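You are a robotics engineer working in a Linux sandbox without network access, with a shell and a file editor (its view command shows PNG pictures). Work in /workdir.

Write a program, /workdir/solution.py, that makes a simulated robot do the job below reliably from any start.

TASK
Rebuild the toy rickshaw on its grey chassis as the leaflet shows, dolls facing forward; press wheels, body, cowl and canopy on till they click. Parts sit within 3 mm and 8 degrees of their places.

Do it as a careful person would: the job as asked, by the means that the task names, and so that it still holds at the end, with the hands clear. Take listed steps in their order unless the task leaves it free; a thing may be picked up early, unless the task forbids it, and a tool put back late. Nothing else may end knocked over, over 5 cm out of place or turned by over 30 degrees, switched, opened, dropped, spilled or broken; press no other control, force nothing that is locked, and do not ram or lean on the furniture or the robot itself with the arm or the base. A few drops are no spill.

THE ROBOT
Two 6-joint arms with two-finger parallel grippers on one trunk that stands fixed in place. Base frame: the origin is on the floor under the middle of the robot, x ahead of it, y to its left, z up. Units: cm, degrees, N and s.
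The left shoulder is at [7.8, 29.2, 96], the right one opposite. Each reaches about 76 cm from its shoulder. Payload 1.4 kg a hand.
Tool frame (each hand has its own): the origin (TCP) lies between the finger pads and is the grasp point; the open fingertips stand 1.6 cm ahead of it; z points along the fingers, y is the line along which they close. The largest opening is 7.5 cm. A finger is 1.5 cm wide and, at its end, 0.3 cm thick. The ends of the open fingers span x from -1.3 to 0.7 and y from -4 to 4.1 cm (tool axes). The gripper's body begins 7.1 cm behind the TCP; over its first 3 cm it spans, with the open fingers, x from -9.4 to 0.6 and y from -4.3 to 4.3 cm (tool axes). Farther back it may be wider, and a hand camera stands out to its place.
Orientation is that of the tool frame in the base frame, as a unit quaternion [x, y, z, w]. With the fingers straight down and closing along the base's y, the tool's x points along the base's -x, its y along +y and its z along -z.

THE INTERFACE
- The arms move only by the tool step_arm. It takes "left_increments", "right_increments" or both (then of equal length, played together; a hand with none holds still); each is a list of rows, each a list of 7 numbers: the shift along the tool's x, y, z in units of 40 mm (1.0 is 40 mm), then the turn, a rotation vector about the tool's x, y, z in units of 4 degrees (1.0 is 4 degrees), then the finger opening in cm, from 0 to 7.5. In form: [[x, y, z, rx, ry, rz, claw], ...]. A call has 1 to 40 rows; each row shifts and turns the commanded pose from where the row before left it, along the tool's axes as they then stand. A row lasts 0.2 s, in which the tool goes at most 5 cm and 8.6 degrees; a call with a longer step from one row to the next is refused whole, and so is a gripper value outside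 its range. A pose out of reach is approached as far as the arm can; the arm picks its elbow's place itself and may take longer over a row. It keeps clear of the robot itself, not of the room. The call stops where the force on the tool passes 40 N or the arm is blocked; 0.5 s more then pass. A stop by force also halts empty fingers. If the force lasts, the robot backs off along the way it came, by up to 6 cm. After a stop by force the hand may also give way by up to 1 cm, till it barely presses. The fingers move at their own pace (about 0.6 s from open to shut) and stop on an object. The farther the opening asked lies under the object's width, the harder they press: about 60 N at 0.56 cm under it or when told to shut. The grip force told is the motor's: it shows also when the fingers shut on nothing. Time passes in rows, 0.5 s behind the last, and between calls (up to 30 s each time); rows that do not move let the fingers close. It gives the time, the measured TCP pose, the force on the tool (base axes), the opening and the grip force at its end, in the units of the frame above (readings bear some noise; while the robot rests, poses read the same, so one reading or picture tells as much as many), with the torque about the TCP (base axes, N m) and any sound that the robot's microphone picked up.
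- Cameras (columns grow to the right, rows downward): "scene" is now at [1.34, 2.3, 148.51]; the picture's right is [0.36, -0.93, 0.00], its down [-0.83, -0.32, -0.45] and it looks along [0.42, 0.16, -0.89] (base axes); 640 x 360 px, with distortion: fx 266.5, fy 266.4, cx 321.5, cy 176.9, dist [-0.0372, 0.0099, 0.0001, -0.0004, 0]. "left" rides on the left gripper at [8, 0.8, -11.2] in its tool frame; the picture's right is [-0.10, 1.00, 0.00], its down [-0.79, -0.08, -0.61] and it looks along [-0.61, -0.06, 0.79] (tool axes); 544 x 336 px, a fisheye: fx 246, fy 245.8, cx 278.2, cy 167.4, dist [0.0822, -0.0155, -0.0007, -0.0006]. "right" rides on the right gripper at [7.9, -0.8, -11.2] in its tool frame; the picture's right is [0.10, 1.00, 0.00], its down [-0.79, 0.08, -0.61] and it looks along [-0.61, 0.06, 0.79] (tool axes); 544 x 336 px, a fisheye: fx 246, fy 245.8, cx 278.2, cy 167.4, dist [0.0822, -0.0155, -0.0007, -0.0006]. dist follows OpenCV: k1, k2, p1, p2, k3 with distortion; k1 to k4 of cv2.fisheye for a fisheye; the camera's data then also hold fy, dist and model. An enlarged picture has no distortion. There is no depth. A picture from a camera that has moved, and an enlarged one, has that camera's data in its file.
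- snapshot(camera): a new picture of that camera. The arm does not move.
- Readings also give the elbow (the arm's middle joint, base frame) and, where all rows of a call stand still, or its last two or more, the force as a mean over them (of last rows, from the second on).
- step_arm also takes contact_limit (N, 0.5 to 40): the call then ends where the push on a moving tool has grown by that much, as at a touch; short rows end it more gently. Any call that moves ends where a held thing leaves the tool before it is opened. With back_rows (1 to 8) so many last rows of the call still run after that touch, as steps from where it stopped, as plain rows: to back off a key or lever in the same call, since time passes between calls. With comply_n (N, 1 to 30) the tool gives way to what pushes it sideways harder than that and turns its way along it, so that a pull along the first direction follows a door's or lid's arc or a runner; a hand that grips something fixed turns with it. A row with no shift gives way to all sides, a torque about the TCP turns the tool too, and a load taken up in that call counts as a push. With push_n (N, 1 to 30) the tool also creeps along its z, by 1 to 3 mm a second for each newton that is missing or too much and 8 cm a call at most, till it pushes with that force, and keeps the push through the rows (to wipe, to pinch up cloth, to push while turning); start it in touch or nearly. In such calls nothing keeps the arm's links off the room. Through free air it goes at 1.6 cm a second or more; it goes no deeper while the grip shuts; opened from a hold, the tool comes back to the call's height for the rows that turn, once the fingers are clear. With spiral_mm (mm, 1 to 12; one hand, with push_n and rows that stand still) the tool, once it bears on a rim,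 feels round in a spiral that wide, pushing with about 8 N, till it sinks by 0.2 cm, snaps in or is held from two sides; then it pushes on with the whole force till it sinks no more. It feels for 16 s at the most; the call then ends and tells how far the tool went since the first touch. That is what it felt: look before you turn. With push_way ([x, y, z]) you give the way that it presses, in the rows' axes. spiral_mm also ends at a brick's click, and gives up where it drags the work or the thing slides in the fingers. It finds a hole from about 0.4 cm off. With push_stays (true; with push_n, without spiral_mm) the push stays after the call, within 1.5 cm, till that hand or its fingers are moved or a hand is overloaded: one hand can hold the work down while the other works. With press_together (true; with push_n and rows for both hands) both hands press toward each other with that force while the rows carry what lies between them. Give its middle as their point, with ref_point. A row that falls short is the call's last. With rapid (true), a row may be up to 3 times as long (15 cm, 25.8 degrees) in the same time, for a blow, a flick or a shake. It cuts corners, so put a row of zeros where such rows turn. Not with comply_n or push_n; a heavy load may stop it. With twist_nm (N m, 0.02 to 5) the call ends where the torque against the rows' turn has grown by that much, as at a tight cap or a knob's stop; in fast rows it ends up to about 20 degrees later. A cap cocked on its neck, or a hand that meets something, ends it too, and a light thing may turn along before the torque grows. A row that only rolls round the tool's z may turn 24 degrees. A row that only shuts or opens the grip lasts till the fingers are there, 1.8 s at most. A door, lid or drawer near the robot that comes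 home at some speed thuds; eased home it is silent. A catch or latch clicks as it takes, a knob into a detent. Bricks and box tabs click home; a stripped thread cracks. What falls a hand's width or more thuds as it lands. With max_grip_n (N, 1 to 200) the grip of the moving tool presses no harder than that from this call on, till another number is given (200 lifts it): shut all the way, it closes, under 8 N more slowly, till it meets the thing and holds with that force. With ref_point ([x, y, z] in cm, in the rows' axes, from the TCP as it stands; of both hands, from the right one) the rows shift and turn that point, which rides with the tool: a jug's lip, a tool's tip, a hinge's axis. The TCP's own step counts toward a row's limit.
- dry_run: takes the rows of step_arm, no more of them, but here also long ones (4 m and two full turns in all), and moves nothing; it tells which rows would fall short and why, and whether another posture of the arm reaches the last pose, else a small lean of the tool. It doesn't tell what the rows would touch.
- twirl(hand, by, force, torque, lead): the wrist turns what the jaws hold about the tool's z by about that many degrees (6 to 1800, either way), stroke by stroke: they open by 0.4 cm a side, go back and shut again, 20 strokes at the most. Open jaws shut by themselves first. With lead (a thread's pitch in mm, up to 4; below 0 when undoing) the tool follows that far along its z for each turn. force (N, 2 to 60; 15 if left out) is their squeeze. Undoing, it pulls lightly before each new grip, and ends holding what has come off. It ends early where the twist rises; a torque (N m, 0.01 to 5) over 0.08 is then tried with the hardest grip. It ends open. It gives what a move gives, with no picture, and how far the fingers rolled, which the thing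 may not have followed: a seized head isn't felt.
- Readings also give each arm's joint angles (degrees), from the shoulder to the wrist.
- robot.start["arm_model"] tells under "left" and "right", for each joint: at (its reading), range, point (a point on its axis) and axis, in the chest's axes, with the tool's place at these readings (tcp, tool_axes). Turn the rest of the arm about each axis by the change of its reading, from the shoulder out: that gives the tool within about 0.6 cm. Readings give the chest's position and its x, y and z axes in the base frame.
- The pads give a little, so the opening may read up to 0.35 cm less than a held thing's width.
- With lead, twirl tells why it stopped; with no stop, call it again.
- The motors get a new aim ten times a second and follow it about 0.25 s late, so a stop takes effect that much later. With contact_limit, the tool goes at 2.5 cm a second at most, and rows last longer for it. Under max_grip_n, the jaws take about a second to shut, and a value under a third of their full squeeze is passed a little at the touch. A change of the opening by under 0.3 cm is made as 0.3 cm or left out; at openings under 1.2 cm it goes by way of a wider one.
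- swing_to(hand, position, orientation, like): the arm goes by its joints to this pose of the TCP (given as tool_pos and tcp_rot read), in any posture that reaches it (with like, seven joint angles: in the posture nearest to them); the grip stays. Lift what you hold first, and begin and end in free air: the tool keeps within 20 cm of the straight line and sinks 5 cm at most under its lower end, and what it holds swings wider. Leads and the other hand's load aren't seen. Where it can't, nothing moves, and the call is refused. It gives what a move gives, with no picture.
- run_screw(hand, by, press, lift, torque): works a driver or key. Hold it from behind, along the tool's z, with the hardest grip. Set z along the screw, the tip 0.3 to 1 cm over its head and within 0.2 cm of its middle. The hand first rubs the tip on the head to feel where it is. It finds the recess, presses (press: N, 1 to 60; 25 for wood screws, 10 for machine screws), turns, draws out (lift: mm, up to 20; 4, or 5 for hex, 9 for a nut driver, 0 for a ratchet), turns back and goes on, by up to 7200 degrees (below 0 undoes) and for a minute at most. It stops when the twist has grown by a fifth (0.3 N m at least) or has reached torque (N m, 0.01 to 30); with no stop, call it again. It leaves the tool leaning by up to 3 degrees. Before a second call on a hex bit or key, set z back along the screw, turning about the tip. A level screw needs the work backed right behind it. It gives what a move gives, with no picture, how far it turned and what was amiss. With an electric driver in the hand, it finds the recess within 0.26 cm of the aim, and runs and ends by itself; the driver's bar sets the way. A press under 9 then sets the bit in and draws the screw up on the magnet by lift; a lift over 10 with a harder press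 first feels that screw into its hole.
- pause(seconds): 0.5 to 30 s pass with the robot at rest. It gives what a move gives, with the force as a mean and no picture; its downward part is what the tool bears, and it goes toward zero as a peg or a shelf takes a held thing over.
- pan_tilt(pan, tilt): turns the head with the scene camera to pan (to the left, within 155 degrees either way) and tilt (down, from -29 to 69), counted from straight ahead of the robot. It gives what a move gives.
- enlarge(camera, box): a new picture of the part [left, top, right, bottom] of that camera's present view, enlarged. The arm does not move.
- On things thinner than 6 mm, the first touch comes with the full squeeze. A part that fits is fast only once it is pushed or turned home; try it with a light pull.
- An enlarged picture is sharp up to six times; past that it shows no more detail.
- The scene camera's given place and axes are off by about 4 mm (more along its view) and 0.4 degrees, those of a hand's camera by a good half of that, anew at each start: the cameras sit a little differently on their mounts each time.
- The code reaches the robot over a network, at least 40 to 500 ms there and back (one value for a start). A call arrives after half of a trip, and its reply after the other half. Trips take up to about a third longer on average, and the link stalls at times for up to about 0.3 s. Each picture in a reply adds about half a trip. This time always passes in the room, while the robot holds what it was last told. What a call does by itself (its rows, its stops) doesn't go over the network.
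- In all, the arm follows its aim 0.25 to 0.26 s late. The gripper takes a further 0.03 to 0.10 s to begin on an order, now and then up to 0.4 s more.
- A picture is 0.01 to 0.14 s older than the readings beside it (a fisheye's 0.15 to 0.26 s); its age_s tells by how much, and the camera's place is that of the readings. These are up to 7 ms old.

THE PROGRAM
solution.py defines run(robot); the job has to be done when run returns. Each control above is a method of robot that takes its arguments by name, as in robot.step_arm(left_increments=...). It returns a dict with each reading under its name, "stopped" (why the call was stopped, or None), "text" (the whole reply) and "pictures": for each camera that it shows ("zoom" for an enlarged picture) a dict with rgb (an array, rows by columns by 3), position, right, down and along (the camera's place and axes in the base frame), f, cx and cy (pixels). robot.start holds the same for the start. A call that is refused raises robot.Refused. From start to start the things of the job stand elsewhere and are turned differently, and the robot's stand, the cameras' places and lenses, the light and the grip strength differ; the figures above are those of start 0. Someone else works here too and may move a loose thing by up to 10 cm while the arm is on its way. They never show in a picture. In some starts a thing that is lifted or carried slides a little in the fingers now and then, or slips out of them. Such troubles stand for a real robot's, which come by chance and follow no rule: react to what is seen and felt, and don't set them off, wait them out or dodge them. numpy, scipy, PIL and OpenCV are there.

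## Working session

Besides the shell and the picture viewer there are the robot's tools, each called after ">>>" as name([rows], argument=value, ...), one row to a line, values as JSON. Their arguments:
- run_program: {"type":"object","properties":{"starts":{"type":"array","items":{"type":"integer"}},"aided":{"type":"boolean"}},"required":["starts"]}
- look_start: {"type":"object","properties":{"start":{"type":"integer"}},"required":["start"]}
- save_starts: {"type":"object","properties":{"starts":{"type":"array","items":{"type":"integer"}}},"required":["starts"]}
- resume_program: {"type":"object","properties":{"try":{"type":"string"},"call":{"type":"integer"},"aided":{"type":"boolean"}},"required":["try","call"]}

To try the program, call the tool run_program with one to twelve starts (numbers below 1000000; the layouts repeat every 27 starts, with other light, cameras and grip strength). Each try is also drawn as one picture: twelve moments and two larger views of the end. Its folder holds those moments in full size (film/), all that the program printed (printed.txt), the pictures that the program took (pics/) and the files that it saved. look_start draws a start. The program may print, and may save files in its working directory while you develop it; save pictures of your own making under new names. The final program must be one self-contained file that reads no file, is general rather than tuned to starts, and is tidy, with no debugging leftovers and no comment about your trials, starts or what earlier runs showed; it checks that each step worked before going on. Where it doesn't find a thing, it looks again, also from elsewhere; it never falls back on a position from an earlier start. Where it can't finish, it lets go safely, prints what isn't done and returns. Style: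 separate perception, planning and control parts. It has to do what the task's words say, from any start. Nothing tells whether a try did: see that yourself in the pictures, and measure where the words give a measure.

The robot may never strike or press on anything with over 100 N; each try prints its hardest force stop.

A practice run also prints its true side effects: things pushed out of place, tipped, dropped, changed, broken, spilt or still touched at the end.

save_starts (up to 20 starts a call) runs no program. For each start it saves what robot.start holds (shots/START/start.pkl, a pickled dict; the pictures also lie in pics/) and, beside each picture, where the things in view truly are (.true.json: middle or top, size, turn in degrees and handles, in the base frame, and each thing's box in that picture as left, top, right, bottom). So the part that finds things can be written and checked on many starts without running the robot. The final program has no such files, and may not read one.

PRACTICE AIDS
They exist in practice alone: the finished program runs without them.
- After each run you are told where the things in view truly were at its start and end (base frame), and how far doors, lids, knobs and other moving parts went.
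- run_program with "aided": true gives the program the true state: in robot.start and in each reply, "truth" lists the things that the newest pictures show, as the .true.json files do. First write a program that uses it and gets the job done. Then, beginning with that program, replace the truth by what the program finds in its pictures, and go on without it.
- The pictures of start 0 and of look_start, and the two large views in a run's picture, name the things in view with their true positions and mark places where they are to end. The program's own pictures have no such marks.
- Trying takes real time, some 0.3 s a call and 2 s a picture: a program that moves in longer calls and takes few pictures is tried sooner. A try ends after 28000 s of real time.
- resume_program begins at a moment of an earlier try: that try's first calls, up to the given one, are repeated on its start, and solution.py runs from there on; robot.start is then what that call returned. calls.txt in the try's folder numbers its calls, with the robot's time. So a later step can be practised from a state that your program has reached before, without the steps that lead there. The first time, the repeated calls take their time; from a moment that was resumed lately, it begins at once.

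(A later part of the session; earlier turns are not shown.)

View /tmp/a.png

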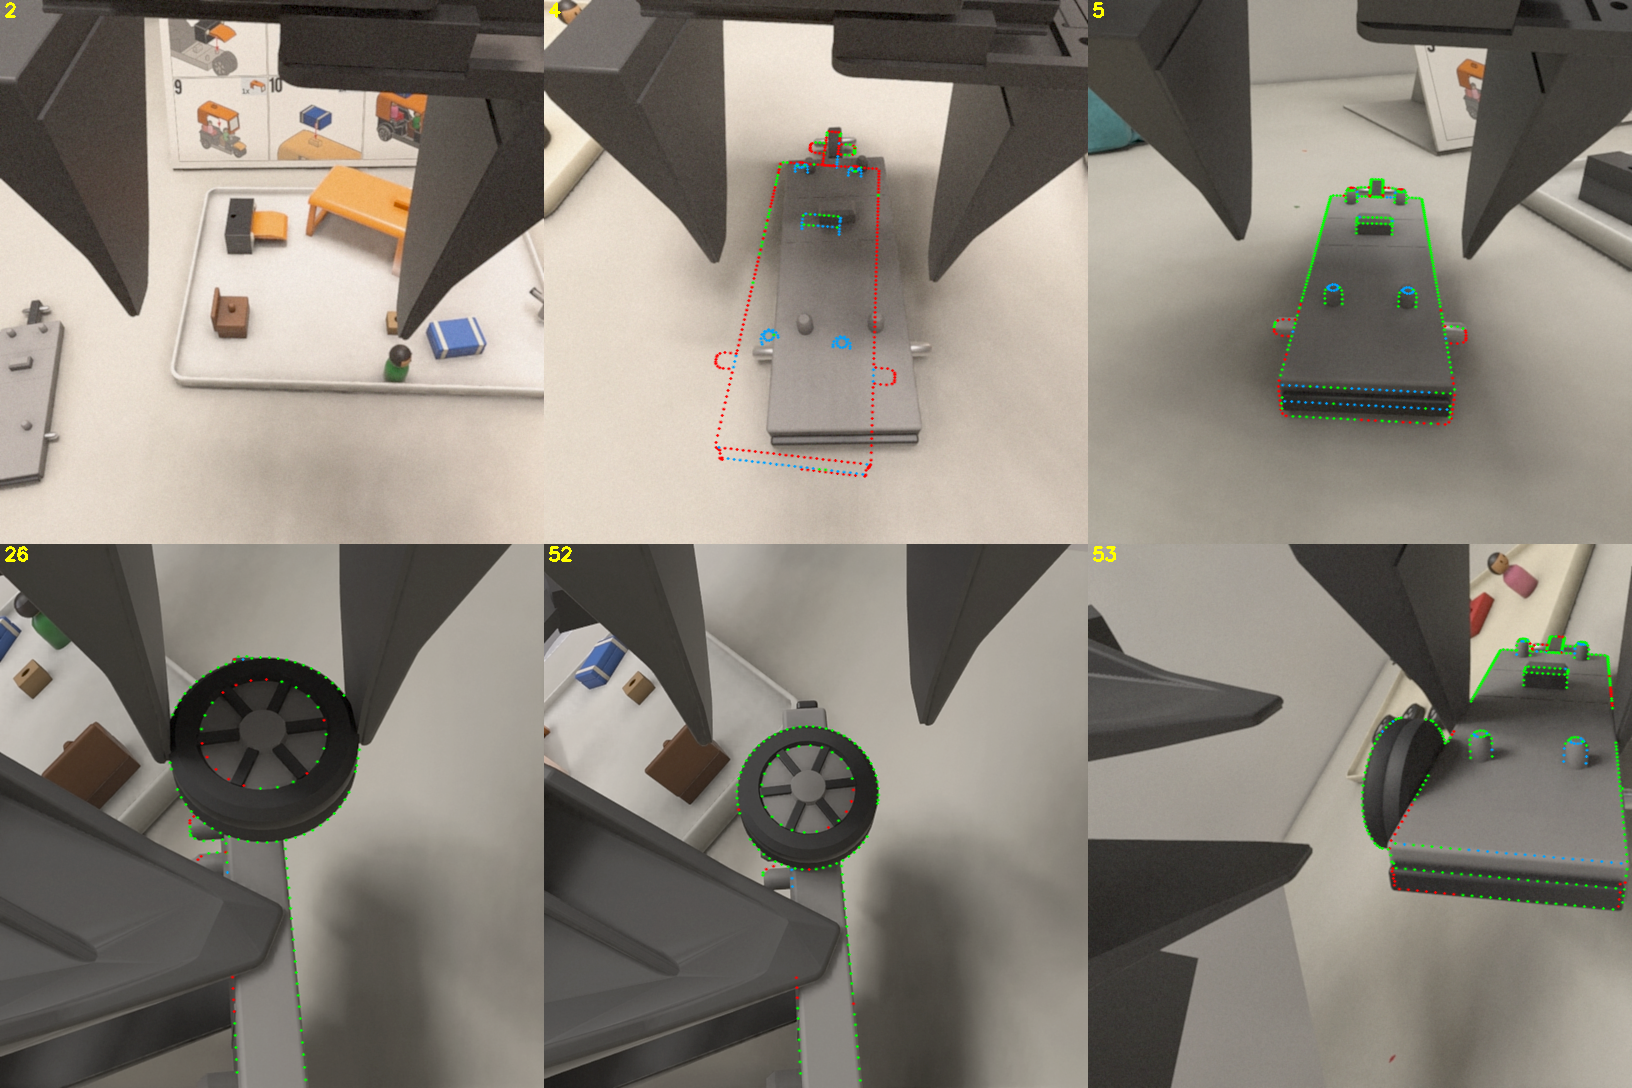

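```bash
cd /workdir && wc -l src/*.py exp/*.py && ls runs && cat solution.py
```

```text
   152 src/belief.py
    47 src/eyes.py
   112 src/geo.py
   198 src/job.py
    73 src/kin.py
   105 src/parts.py
   428 src/plan.py
   196 src/rig.py
     6 src/scout.py
   154 src/shapes.py
   283 src/steps.py
   235 src/vision.py
    97 exp/basic.py
    88 exp/dev.py
    99 exp/fake.py
   123 exp/h.py
   106 exp/harness.py
     9 exp/mont.py
    51 exp/pm.py
    46 exp/show.py
    26 exp/t_ekf.py
   260 exp/vision_old.py
  2894 total
002_start1
004_start0
005_start0
006_start0
007_start0
008_start0
008_start6
009_start0
010_start0
011_start0
011_start10
011_start3
011_start6
012_start0
012_start6
013_start11
013_start13
013_start7
import sys
sys.path.insert(0, '/workdir/exp')
import harness


def run(robot):
    harness.main(robot)
```

```bash
cd /workdir && cat src/geo.py src/kin.py src/shapes.py src/parts.py
```

```text
import numpy as np
from scipy.spatial.transform import Rotation

SKEW = np.array([np.cross(np.eye(3), axis) for axis in np.eye(3)]).reshape(3, 9)
UP = np.array([0.0, 0.0, 1.0])


def norm(v):
    return np.linalg.norm(v, axis=-1)


def unit(v):
    v = np.asarray(v, float)
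    return v / (norm(v)[..., None] + 1e-12)


def direction(axis):
    return np.eye(3)["xyz".index(axis)] if isinstance(axis, str) else unit(axis)


def skew(v):
    return (v @ SKEW).reshape(*np.shape(v), 3)


def rot(vector):
    """The rotation matrix of a rotation vector in radians. Like most helpers here, it also takes stacks."""
    vector = np.asarray(vector, float)
    angle = norm(vector)[..., None, None] + 1e-12
    k = skew(vector) / angle
    return np.eye(3) + np.sin(angle) * k + (1 - np.cos(angle)) * k @ k


def rotvec(matrix):
    return Rotation.from_matrix(matrix[:3, :3]).as_rotvec()


def pose(position=(0, 0, 0), axes=np.eye(3)):
    t = np.zeros((*np.broadcast_shapes(np.shape(position)[:-1], np.shape(axes)[:-2]), 4, 4))
    t[..., :3, :3], t[..., :3, 3], t[..., 3, 3] = axes, position, 1
    return t


def shift(x=0.0, y=0.0, z=0.0):
    return pose((x, y, z))


def turn(axis, degrees):
    return pose(axes=rot(direction(axis) * np.radians(degrees)[..., None]))


def inv(t):
    return pose(-np.einsum("...ji,...j->...i", t[..., :3, :3], t[..., :3, 3]), t[..., :3, :3].swapaxes(-1, -2))


def apply(t, points):
    points = np.asarray(points, float)
    return points @ t[..., :3, :3].swapaxes(-1, -2) + (t[..., :3, 3] if points.ndim == 1 else t[..., None, :3, 3])


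def angle_to(a, b):
    """The angle in degrees between two directions."""
    return np.degrees(np.arccos(np.clip(np.sum(unit(a) * unit(b), -1), -1, 1)))


def angle_between(a, b):
    """The angle in degrees between the orientations of two poses."""
    return np.degrees(np.arccos(np.clip((np.sum(a[..., :3, :3] * b[..., :3, :3], (-1, -2)) - 1) / 2, -1, 1)))


def blend(a, b, s):
    return pose(a[:3, 3] + s * (b[:3, 3] - a[:3, 3]), a[:3, :3] @ rot(s * rotvec(inv(a) @ b)))


def frame_along(z, y):
    """Axes with this z, and with y as near to the given direction as can be."""
    z = unit(z)
    x = unit(np.cross(y, z))
    return np.stack([x, np.cross(z, x), np.broadcast_to(z, x.shape)], -1)


def heading(v):
    return np.degrees(np.arctan2(v[..., 1], v[..., 0]))


def wrap(degrees, period=360.0):
    return (degrees + period / 2) % period - period / 2


def orthonormal(matrix):
    u, _, v = np.linalg.svd(matrix)
    return u @ v


def adjoint(t):
    matrix = np.zeros((6, 6))
    matrix[:3, :3] = matrix[3:, 3:] = t[:3, :3]
    matrix[:3, 3:] = skew(t[:3, 3]) @ t[:3, :3]
    return matrix


def twist_pose(twist):
    return pose(twist[:3], rot(twist[3:]))


def pose_twist(t):
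    return np.r_[t[:3, 3], rotvec(t)]


def spread(cm, degrees, at=None):
    """The covariance of a pose with these standard deviations along and about its axes, or those of frame `at`."""
    covariance = np.diag(np.r_[np.broadcast_to(cm, 3), np.radians(np.broadcast_to(degrees, 3))] ** 2)
    return covariance if at is None else adjoint(at) @ covariance @ adjoint(at).T
import numpy as np
from geo import *

JOINTS = [0, 1, 3, 4, 5, 6]


class Chain:
    """The kinematics of one arm, as its motors read it. Joint angles are in degrees; stacks are welcome."""

    def __init__(self, start, side):
        model = start["arm_model"][side]
        chest = pose(start["chest position"], orthonormal(np.array(start["chest axes"]).T))
        self.home = np.array(model["at"])[JOINTS]
        self.limits = np.array(model["range"])[JOINTS]
        self.points = apply(chest, np.array(model["point"])[JOINTS])
        self.axes = unit(np.array(model["axis"])[JOINTS] @ chest[:3, :3].T)
        self.tool = chest @ pose(model["tcp"], orthonormal(np.array(model["tool_axes"]).T))
        self.base = self.points[0]
        wrist = self.points[5] + self.axes[5] * (self.axes[5] @ (self.points[4] - self.points[5]))
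        self.wrist_in_tool = apply(inv(self.tool), wrist)
        self.outward = unit((wrist - self.base) * [1, 1, 0])
        self.sideways = np.cross(UP, self.outward)
        plane = [(p - self.base) @ self.outward + 1j * p[2] for p in (*self.points[1:4], wrist)]
        self.shoulder, self.links = plane[0], np.diff(plane)
        self.signs = np.sign([self.axes[0][2], *(-self.axes[1:4] @ self.sideways)])

    def forward(self, q):
        """The tool's pose, and a point on each joint's axis and its direction."""
        turns = rot(self.axes * np.radians(q - self.home)[..., None])
        steps = pose(self.points - np.einsum("...kij,kj->...ki", turns, self.points), turns)
        for joint in range(1, 6):
            steps[..., joint, :, :] = steps[..., joint - 1, :, :] @ steps[..., joint, :, :]
        points, axes = (np.einsum("...kij,kj->...ki", steps[..., :3, :3], v) for v in (self.points, self.axes))
        return steps[..., 5, :, :] @ self.tool, points + steps[..., :3, 3], axes

    def pose(self, q):
        return self.forward(q)[0]

    def inverse(self, target):
        """The elbow-up joint angles of a pose, whatever the joints' ranges; out of reach, the arm is straight."""
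        wrist = apply(target, self.wrist_in_tool) - self.base * [1, 1, 0]
        swing = np.radians(heading(wrist) - heading(self.outward))
        axes = rot(-swing[..., None] * UP) @ target[..., :3, :3]
        last = np.exp(1j * np.arctan2(axes[..., 2, 2], axes[..., 2] @ self.outward))
        upper, fore, hand = np.abs(self.links)
        span = norm(wrist[..., :2]) + 1j * wrist[..., 2] - last * hand - self.shoulder
        length = np.clip(abs(span), abs(upper - fore) + 0.01, upper + fore - 0.01)
        span *= length / abs(span)
        elbow = span / length * upper * np.exp(1j * np.arccos((upper ** 2 + length ** 2 - fore ** 2) / (2 * upper * length)))
        pitches = np.angle(np.stack([elbow, span - elbow, last], -1) / self.links)
        turns = [swing, *np.moveaxis(np.diff(pitches, prepend=0), -1, 0)]
        turns = [angle * sign for angle, sign in zip(turns, self.signs)]
        axes = rot(self.sideways * pitches[..., 2:]) @ axes
        for joint, column in ((4, 2), (5, 0)):
            first, now = self.tool[:3, column], axes[..., column]
            turns.append(np.arctan2(now @ np.cross(self.axes[joint], first), now @ first))
            axes = rot(-self.axes[joint] * turns[-1][..., None]) @ axes
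        middle = self.limits.mean(1)
        return middle + wrap(self.home + np.degrees(np.stack(turns, -1)) - middle)

    def leeway(self, q):
        """How many degrees the nearest joint is from its end. A nearly straight elbow counts as an end, and so does
        a wrist that is nearly locked."""
        bend = np.degrees(np.angle(self.links[0] / self.links[1])) - self.signs[2] * (q[..., 2] - self.home[2])
        ends = np.minimum(q - self.limits[:, 0], self.limits[:, 1] - q) - [0, 0, 0, 0, 12, 0]
        return np.minimum(ends.min(-1), bend - 15)

    def weight_torques(self, q):
        """Roughly what the arm's own weight puts on each joint, in N m."""
        t, points, axes = self.forward(q)
        places = [points[1], points[1:3].mean(0), points[2:4].mean(0), points[4], points[5], apply(t, (-4, 0, -10))]
        levers = np.triu(np.tile([0, 14, 10, 4.5, 4, 7.5], (6, 1)))[..., None] * (places - points[:, None])
        return np.sum(np.cross(UP, levers.sum(1)) * axes, 1) / 100
import functools
import numpy as np
from scipy.spatial import ConvexHull
from geo import *

COLOURS = dict(
    table=(195, 190, 180), paper=(200, 195, 180), grey=(110, 108, 108), black=(32, 32, 32), finger=(38, 38, 38), hole=(10, 10, 10),
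    steel=(120, 120, 120), lead=(75, 73, 73), red=(150, 35, 32), brown=(88, 48, 28), orange=(205, 110, 25),
    blue=(42, 65, 135), strap=(165, 155, 130), green=(40, 100, 40), pink=(160, 75, 95), skin=(160, 105, 60),
    hair=(38, 32, 28), yellow=(170, 130, 15), lamp=(150, 145, 125), wood=(140, 105, 60), hub=(105, 105, 105))


class Solid:
    """A convex piece of one colour: the hull of some points, swollen by a rounding radius."""

    def __init__(self, points, colour, radius=0.0, trust=1.0):
        self.points, self.colour, self.radius, self.trust = np.asarray(points, float), colour, radius, trust

    def moved(self, t):
        return Solid(apply(t, self.points), self.colour, self.radius, self.trust)


def box(x, y, z, colour, radius=0.0, trust=1.0):
    spans = [(-s, s) if np.isscalar(s) else sorted(s) for s in (x, y, z)]
    x, y, z = [(low + radius, high - radius) for low, high in spans]
    return Solid([(a, b, c) for a in x for b in y for c in z], colour, radius, trust)


def slab(outline, y, colour, radius=0.0, trust=1.0):
    """An outline in the x-z plane, drawn out along y."""
    return Solid([(a, b, c) for a, c in outline for b in ((-y, y) if np.isscalar(y) else y)], colour, radius, trust)


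def lathe(profile, colour, at=(0, 0, 0), axis="z", sides=20, trust=1.0):
    """A profile of (radius, height) pairs, turned about an axis."""
    angles = np.arange(sides) * 2 * np.pi / sides
    swell = 1 + (1 - np.cos(np.pi / sides)) * 0.6
    points = np.array([(r * swell * np.cos(a), r * swell * np.sin(a), h) for r, h in profile for a in angles])
    order = dict(x=[2, 0, 1], y=[1, 2, 0], z=[0, 1, 2])[axis]
    return Solid(points[:, order] + at, colour, trust=trust)


def mirrored(*solids):
    return [*solids, *(s.moved(np.diag([1.0, -1, 1, 1])) for s in solids)]


class Shape:
    """Solids made ready for sight tests (face planes) and for fitting (points along the edges).
    `alike` tells in how many ways it can be turned about z with no change to be seen (0: in any way);
    `pinches` are (middle, axis, width, cost) of the places where two fingers can hold it."""

    def __init__(self, solids, pinches=(), alike=1, spacing=0.2):
        self.solids, self.pinches, self.alike = solids, pinches, alike
        self.hulls = [ConvexHull(solid.points) for solid in solids]
        planes, starts, rows = [], [], []
        for index, (solid, hull) in enumerate(zip(solids, self.hulls)):
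            faces = hull.equations[np.unique(hull.equations.round(4), axis=0, return_index=True)[1]]
            starts.append(sum(map(len, planes)))
            planes.append(faces - [0, 0, 0, solid.radius])
            if solid.trust > 0:
                rows += [(*row, index) for row in self._edge_points(hull, spacing)]
        self.planes, self.starts = np.vstack(planes).astype(np.float32), np.array(starts)
        rows = np.array(rows).reshape(-1, 14)
        self.point, self.tangent, self.face_a, self.face_b = (rows[:, i:i + 3] for i in (0, 3, 6, 9))
        self.length, self.owner = rows[:, 12], rows[:, 13].astype(int)
        self.radius = np.array([s.radius for s in solids])[self.owner]
        self.trust = np.array([s.trust for s in solids])[self.owner]
        self.sharp = (np.sum(self.face_a * self.face_b, 1) < 0.65) & (self.radius < 0.04)
        self.colours = np.array([COLOURS[s.colour] for s in solids], float)
        for out, along in ((self.face_a, self.face_b), (self.face_b, self.face_a)):
            beyond = self._heights(self.point + 0.06 * out - 0.03 * along)
            same = np.all(self.colours[:, None] == self.colours[self.owner], 2)
            self.sharp &= ~np.any((beyond < 0) & same, 0)
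        corners = np.vstack([s.points + s.radius * way for s in solids for way in (*np.eye(3), *-np.eye(3))])
        self.corners = corners[ConvexHull(corners).vertices]
        self.low, self.high = corners.min(0), corners.max(0)
        self.middle, self.reach = (self.low + self.high) / 2, norm(self.high - self.low) / 2

    @staticmethod
    def _edge_points(hull, spacing):
        for face, neighbours in enumerate(hull.neighbors):
            for corner, other in enumerate(neighbours):
                a, b = hull.equations[face, :3], hull.equations[other, :3]
                if other < face or a @ b > 0.9999:
                    continue
                start, end = hull.points[np.delete(hull.simplices[face], corner)]
                length = norm(end - start)
                count = max(1, int(round(length / spacing)))
                for s in (np.arange(count) + 0.5) / count:
                    yield (*(start + s * (end - start)), *((end - start) / length), *a, *b, length / count)

    def joined(self, other, t):
        return Shape([*self.solids, *(solid.moved(t) for solid in other.solids)], self.pinches)

    def cast(self, origin, rays):
        """Distance along each unit ray to the first solid that it meets (inf if none), and that solid."""
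        depth, solid = np.full(len(rays), np.inf), np.zeros(len(rays), int)
        to_middle = self.middle - origin
        along = rays @ to_middle
        near = np.flatnonzero(to_middle @ to_middle - along ** 2 < self.reach ** 2)
        if len(near):
            height = (self.planes[:, :3] @ origin + self.planes[:, 3]).astype(np.float32)[:, None]
            slope = self.planes[:, :3] @ rays[near].T.astype(np.float32)
            slope[slope == 0] = 1e-9
            crossing = -height / slope
            enter = np.maximum.reduceat(np.where(slope < 0, crossing, 0), self.starts)
            leave = np.minimum.reduceat(np.where(slope > 0, crossing, np.inf), self.starts)
            enter[(enter >= leave) | (enter <= 0)] = np.inf
            solid[near] = enter.argmin(0)
            depth[near] = enter.min(0)
        return depth, solid

    def _heights(self, points):
        return np.maximum.reduceat(self.planes[:, :3] @ points.T.astype(np.float32) + self.planes[:, 3:], self.starts)

    def gap(self, t, spheres, most=2.0):
        """For each set of spheres (x, y, z, radius), at least how far it is from the shape at pose `t`."""
        points, radii = (spheres[..., :3] - t[:3, 3]) @ t[:3, :3], spheres[..., 3]
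        gaps = norm(np.maximum(np.abs(points - self.middle) - (self.high - self.middle), 0)) - radii
        near = gaps < most
        if near.any():
            exact = self._heights(points[near]).min(0) - radii[near]
            gaps[near] = np.where(gaps[near] > -radii[near], np.maximum(gaps[near], exact), exact)
        return np.minimum(gaps.min(-1), most)

    def skin(self):
        """Some points of the surface, as spheres."""
        points = np.vstack([self.point[::1 + len(self.point) // 110], self.corners[::1 + len(self.corners) // 40]])
        return np.column_stack([points, np.zeros(len(points))])

    def balance(self):
        """The centre of its weight."""
        return np.average([s.points.mean(0) for s in self.solids], 0, [hull.volume for hull in self.hulls])

    def steadiness(self, down):
        """By how many degrees it can be tipped, lying with this direction down, before it falls."""
        points = (self.corners - self.balance) @ frame_along(down, (0.1, 1, 0.2))
        height = points[:, 2].max()
        feet = points[points[:, 2] > height - 0.04, :2]
        return np.degrees(np.arctan2(-ConvexHull(feet, qhull_options="QJ").equations[:, 2].max(), height)) if len(feet) > 2 else 0.0

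    def rests(self):
        """The poses in which it can lie over the origin on the plane z = 0, each with its steadiness."""
        downs = [-UP, UP, (1, 0, 0), (-1, 0, 0)] if self.alike == 0 else [-UP, *ConvexHull(self.corners).equations[:, :3]]
        found = []
        for steadiness, down in sorted(((self.steadiness(down), down) for down in map(unit, downs)), key=lambda e: -e[0]):
            lying = self.alike == 0 and down[2] == 0
            if (steadiness > 2.5 or lying) and all(angle_to(down, -t[2, :3]) > 12 for t, _ in found):
                t = pose(axes=frame_along(-down, (0, 1, 0) if abs(down[1]) < 0.8 else UP).T)
                found.append((shift(*-apply(t, self.middle)[:2], (self.corners @ down).max()) @ t, max(steadiness, 8 * lying)))
        return found
import functools
from shapes import *


def peg(x, y, low, top, colour):
    return lathe([(0.3, low), (0.3, top - 0.17), (0.18, top)], colour, (x, y, 0), sides=12)


def stub(x, inner, outer):
    return lathe([(0.28, inner), (0.28, outer - 0.15), (0.18, outer)], "steel", (x, 0, 0.65), "y", 12, 0.3)


def arch(x, z, inner, outer, y, colour):
    angles = np.radians(np.linspace(25, 155, 7))
    return [slab([(x + r * np.cos(a), z + r * np.sin(a)) for a in pair for r in (inner, outer)], y, colour)
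            for pair in zip(angles, angles[1:])]


def ball(radius, height, colour):
    return lathe([(radius * np.cos(a), height + radius * np.sin(a)) for a in np.radians(np.linspace(-75, 88, 12))],
                 colour)


def across(height, width, cost):
    """Pinches from all sides of something round."""
    return [((0, 0, height), (np.cos(a), np.sin(a), 0), width, cost) for a in np.radians(range(0, 180, 30))]


CHASSIS = Shape([
    box((0, 12.9), 2.5, (0, 1.2), "grey", 0.03), box((12.9, 15.48), 0.36, (0.15, 1.17), "black"),
    box((-0.24, 0), 2.38, (0.2, 0.8), "black"), box((8.6, 9.2), 0.82, (1.2, 1.83), "grey"),
    *mirrored(stub(2.9, 2.5, 3.3), stub(14.7, 0.36, 1.2), peg(3.5, 1.3, 1.2, 2, "grey"), peg(12, 1.3, 1.2, 2, "grey"))],
    [((x, 0, 0.6), "y", 5.0, abs(x - 7.5) / 4) for x in (1.0, 4.8, 6.0, 7.2, 8.6, 10.2, 11.6)])
WHEEL = Shape([lathe([(1.55, 0), (1.7, 0.15), (1.7, 0.85), (1.55, 1.0)], "black", sides=32),
               lathe([(1.1, 0.9), (1.1, 1.01)], "hub", sides=24), lathe([(0.4, 1.0), (0.4, 1.1)], "hub", trust=0)],
              across(0.55, 3.4, 0), alike=0)
BODY = Shape([
    box((-3.5, 3.6), 2.54, (0, 0.97), "black"), box((-3.5, -3.11), 2.54, (0.97, 3.2), "black"),
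    box((3.21, 3.6), 2.54, (0.97, 2.4), "black"), box((-3.76, -3.5), 2.8, (2.44, 2.74), "black"),
    box(0.15, 0.8, (0.97, 1.45), "black"), box((-3.53, -3.5), 1.04, (1.02, 1.8), "yellow"),
    *mirrored(slab([(-3.5, 0.97), (-3.5, 3.2), (0.88, 3.2), (1.47, 2.0), (1.47, 0.97)], (2.15, 2.54), "black"),
              slab([(1.47, 0.97), (1.47, 1.33), (3.21, 2.4), (3.6, 2.4), (3.6, 0.97)], (2.15, 2.54), "black"),
              box((-3.5, 0.7), (2.54, 2.8), (2.44, 2.74), "black"), *arch(-0.62, -0.45, 1.95, 2.2, (2.54, 3.75), "black"),
              box((-3.56, -3.5), (1.43, 2.27), (1.13, 2.03), "red"))],
    [((-0.3, 0, 2.55), "y", 5.6, 0), ((2.7, 0, 0.9), "y", 5.08, 2), ((3.4, 0, 1.8), "x", 0.39, 3),
     ((-3.2, 1.9, 1.6), "z", 3.2, 4), ((-3.2, -1.9, 1.6), "z", 3.2, 4)])
COWL = Shape([
    box((-1.3, 1.085), 2.5, (0, 2.65), "black"), lathe([(0.28, 2.63), (0.28, 2.655)], "hole", (-0.7, 0, 0), sides=12),
    *mirrored(lathe([(0.42, 1.085), (0.34, 1.22), (0.13, 1.28)], "lamp", (0, 2.01, 1.92), "x", 12)),
    slab([(1.085, 1.7), (2.4, 1.75), (2.4, 1.5), (1.085, 1.45)], 1.61, "orange"),
    slab([(2.4, 1.75), (3.4, 1.5), (3.4, 1.25), (2.4, 1.5)], 1.61, "orange"),
    slab([(3.4, 1.5), (4.1, 1.15), (4.0, 0.95), (3.4, 1.25)], 1.61, "orange")],
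    [((0, 0, 1.6), "y", 5.0, 0), ((-0.1, 0, 2.25), "x", 2.385, 2), *(((-0.1, y, 1.32), "z", 2.65, 2) for y in (-1.7, 0, 1.7))])
SEAT = Shape([box((-1.2, 1.17), 1.49, (0, 1.98), "brown", 0.08), box((-1.48, -1.1), 1.49, (0.96, 3.2), "brown", 0.12),
              peg(0, 0, 1.98, 2.76, "brown")],
             [((-0.1, 0, 1.4), "y", 2.98, 0), ((-0.15, 0, 1.5), "x", 2.65, 1), ((-1.29, 0, 2.7), "x", 0.38, 3)])
BENCH = Shape([box((-1.75, 1.15), 2.05, (0, 1.1), "red", 0.12), box((-1.75, -1.05), 2.05, (0.9, 4.0), "red", 0.2),
               peg(0, 0, 1.1, 1.88, "red")],
              [((-1.4, 0, 3.2), "y", 4.1, 0), ((-0.4, 0, 0.6), "y", 4.1, 0.5), ((-1.4, 0, 3.2), "x", 0.7, 0.5),
               ((0, 1.3, 0.55), "z", 1.1, 2), ((0, -1.3, 0.55), "z", 1.1, 2)])
HANDLEBAR = Shape([lathe([(0.14, -0.8), (0.23, -0.65), (0.23, 0)], "steel", sides=12, trust=0.5),
                   lathe([(0.5, 0), (0.5, 1.2)], "lead"), box(0.35, 1.7, (1.2, 1.9), "lead", 0.1)],
                  [*(((x, 0, 1.55), "y", 3.4, 0.5 + 5 * abs(x)) for x in (-0.17, 0, 0.17)), ((0, 0, 1.6), "x", 0.7, 1), ((0, 0, 0.65), "x", 1.0, 0),
                   ((0, 0, 0.55), "y", 1.0, 1.5), ((0, 0, 0.55), "z", 2.7, 3),
                   *(((0, y, 1.55), "z", 0.7, abs(y)) for y in (-1.5, -1.15, 1.15, 1.5))], alike=2)
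DOLLS = {colour: Shape([lathe([(0.9, 0), (0.9, 1.6), (0.82, 2.1), (0.6, 2.45), (0.3, 2.65)], colour), ball(0.83, 3.22, "hair")],
                       across(1.2, 1.8, 0), alike=0) for colour in ("green", "pink")}
QUARTER = np.radians(np.linspace(0, 90, 5))


def roof_rib(x, top):
    return [(x, side * y, z) for side in (-1, 1)
            for y, z in [(2.85, 4.4), *zip(2.05 + 0.8 * np.cos(QUARTER), top - 0.8 + 0.8 * np.sin(QUARTER))]]


CANOPY = Shape([
    Solid([*(p for a in QUARTER for p in roof_rib(-5.6 - np.cos(a), 5.25 + 0.5 * np.sin(a))), *roof_rib(5.6, 5.75),
           *roof_rib(6.6, 5.45)], "orange"),
    box((-6.6, -6.4), 2.85, (0, 4.4), "orange"), box((6.0, 6.5), 2.44, (0, 0.6), "orange"),
    box((-2.68, -1.12), 0.4, (5.75, 6.4), "orange"), box((-6.62, -6.6), 1.41, (2.28, 3.76), "black"),
    *mirrored(box((-6.6, -2.4), (2.65, 2.85), (0, 4.4), "orange"), box((6.0, 6.5), (2.04, 2.44), (0, 4.4), "orange"))],
    [((-1.0, 0, 4.65), "y", 5.7, 0), ((-4.0, 0, 4.0), "y", 5.7, 0.5), ((2.5, 0, 4.65), "y", 5.7, 2),
     ((-5.3, 1.7, 2.87), "z", 5.75, 3), ((-5.3, -1.7, 2.87), "z", 5.75, 3)])
SUITCASE = Shape([box(1.9, 1.28, (0, 1.57), "blue", 0.12), box((1.24, 1.58), 1.31, (0, 1.6), "strap"),
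                  box((-1.58, -1.24), 1.31, (0, 1.6), "strap")],
                 [((0, 0, 0.85), "y", 2.56, 0), ((0, 0, 0.85), "x", 3.8, 0.3), ((0, 0, 0.785), "z", 1.57, 1)], alike=2)
BLOCK = Shape([box(0.9, 0.9, (0, 1.2), "wood")], alike=4)
LEAFLET = Shape([slab([(-9.65, 0), (9.65, 0), (0, 26.5)], 21, "paper")], spacing=1.0)
TRAY_FLOOR = 0.4
TRAY = Shape([box(15.4, 10.9, (0, TRAY_FLOOR), "table", trust=0), *mirrored(box(15.5, (10.6, 11), (0, 1.5), "table")),
              box((15.1, 15.5), 11, (0, 1.5), "table"), box((-15.5, -15.1), 11, (0, 1.5), "table")], alike=2, spacing=1.0)

FINGER_SECTIONS = [  # z; then x and the inner and outer y of the front edge; then those of the back edge
    (1.52, 0.5, 0, 0.05, -0.25, 0.05, 0.1), (1.3, 0.65, 0, 0.25, -0.54, 0, 0.27), (0, 0.68, 0, 0.44, -1.7, 0, 0.49),
    (-1.5, 0.66, 0, 0.73, -3.06, 0.08, 0.76), (-3, 0.67, 0.16, 1.34, -4.39, 0.17, 1.41),
    (-4.5, 0.66, 0.21, 1.97, -6.18, 0.32, 1.66), (-6.2, 0.66, 0.43, 2.58, -9.14, 0.3, 1.5)]


@functools.lru_cache(maxsize=64)
def gripper(width):
    """The hand at an opening, in the tool frame."""
    rings = [[(xf, width / 2 + a, z), (xf, width / 2 + b, z), (xb, width / 2 + c, z), (xb, width / 2 + d, z)]
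             for z, xf, a, b, xb, c, d in FINGER_SECTIONS]
    pieces = [Solid(a + b, "finger", trust=float(a[0][2] > -2)) for a, b in zip(rings, rings[1:])]
    return Shape([*mirrored(*pieces), box((-9.4, 0.7), 5.5, (-10, -6.2), "finger", trust=0)], spacing=0.3)
```

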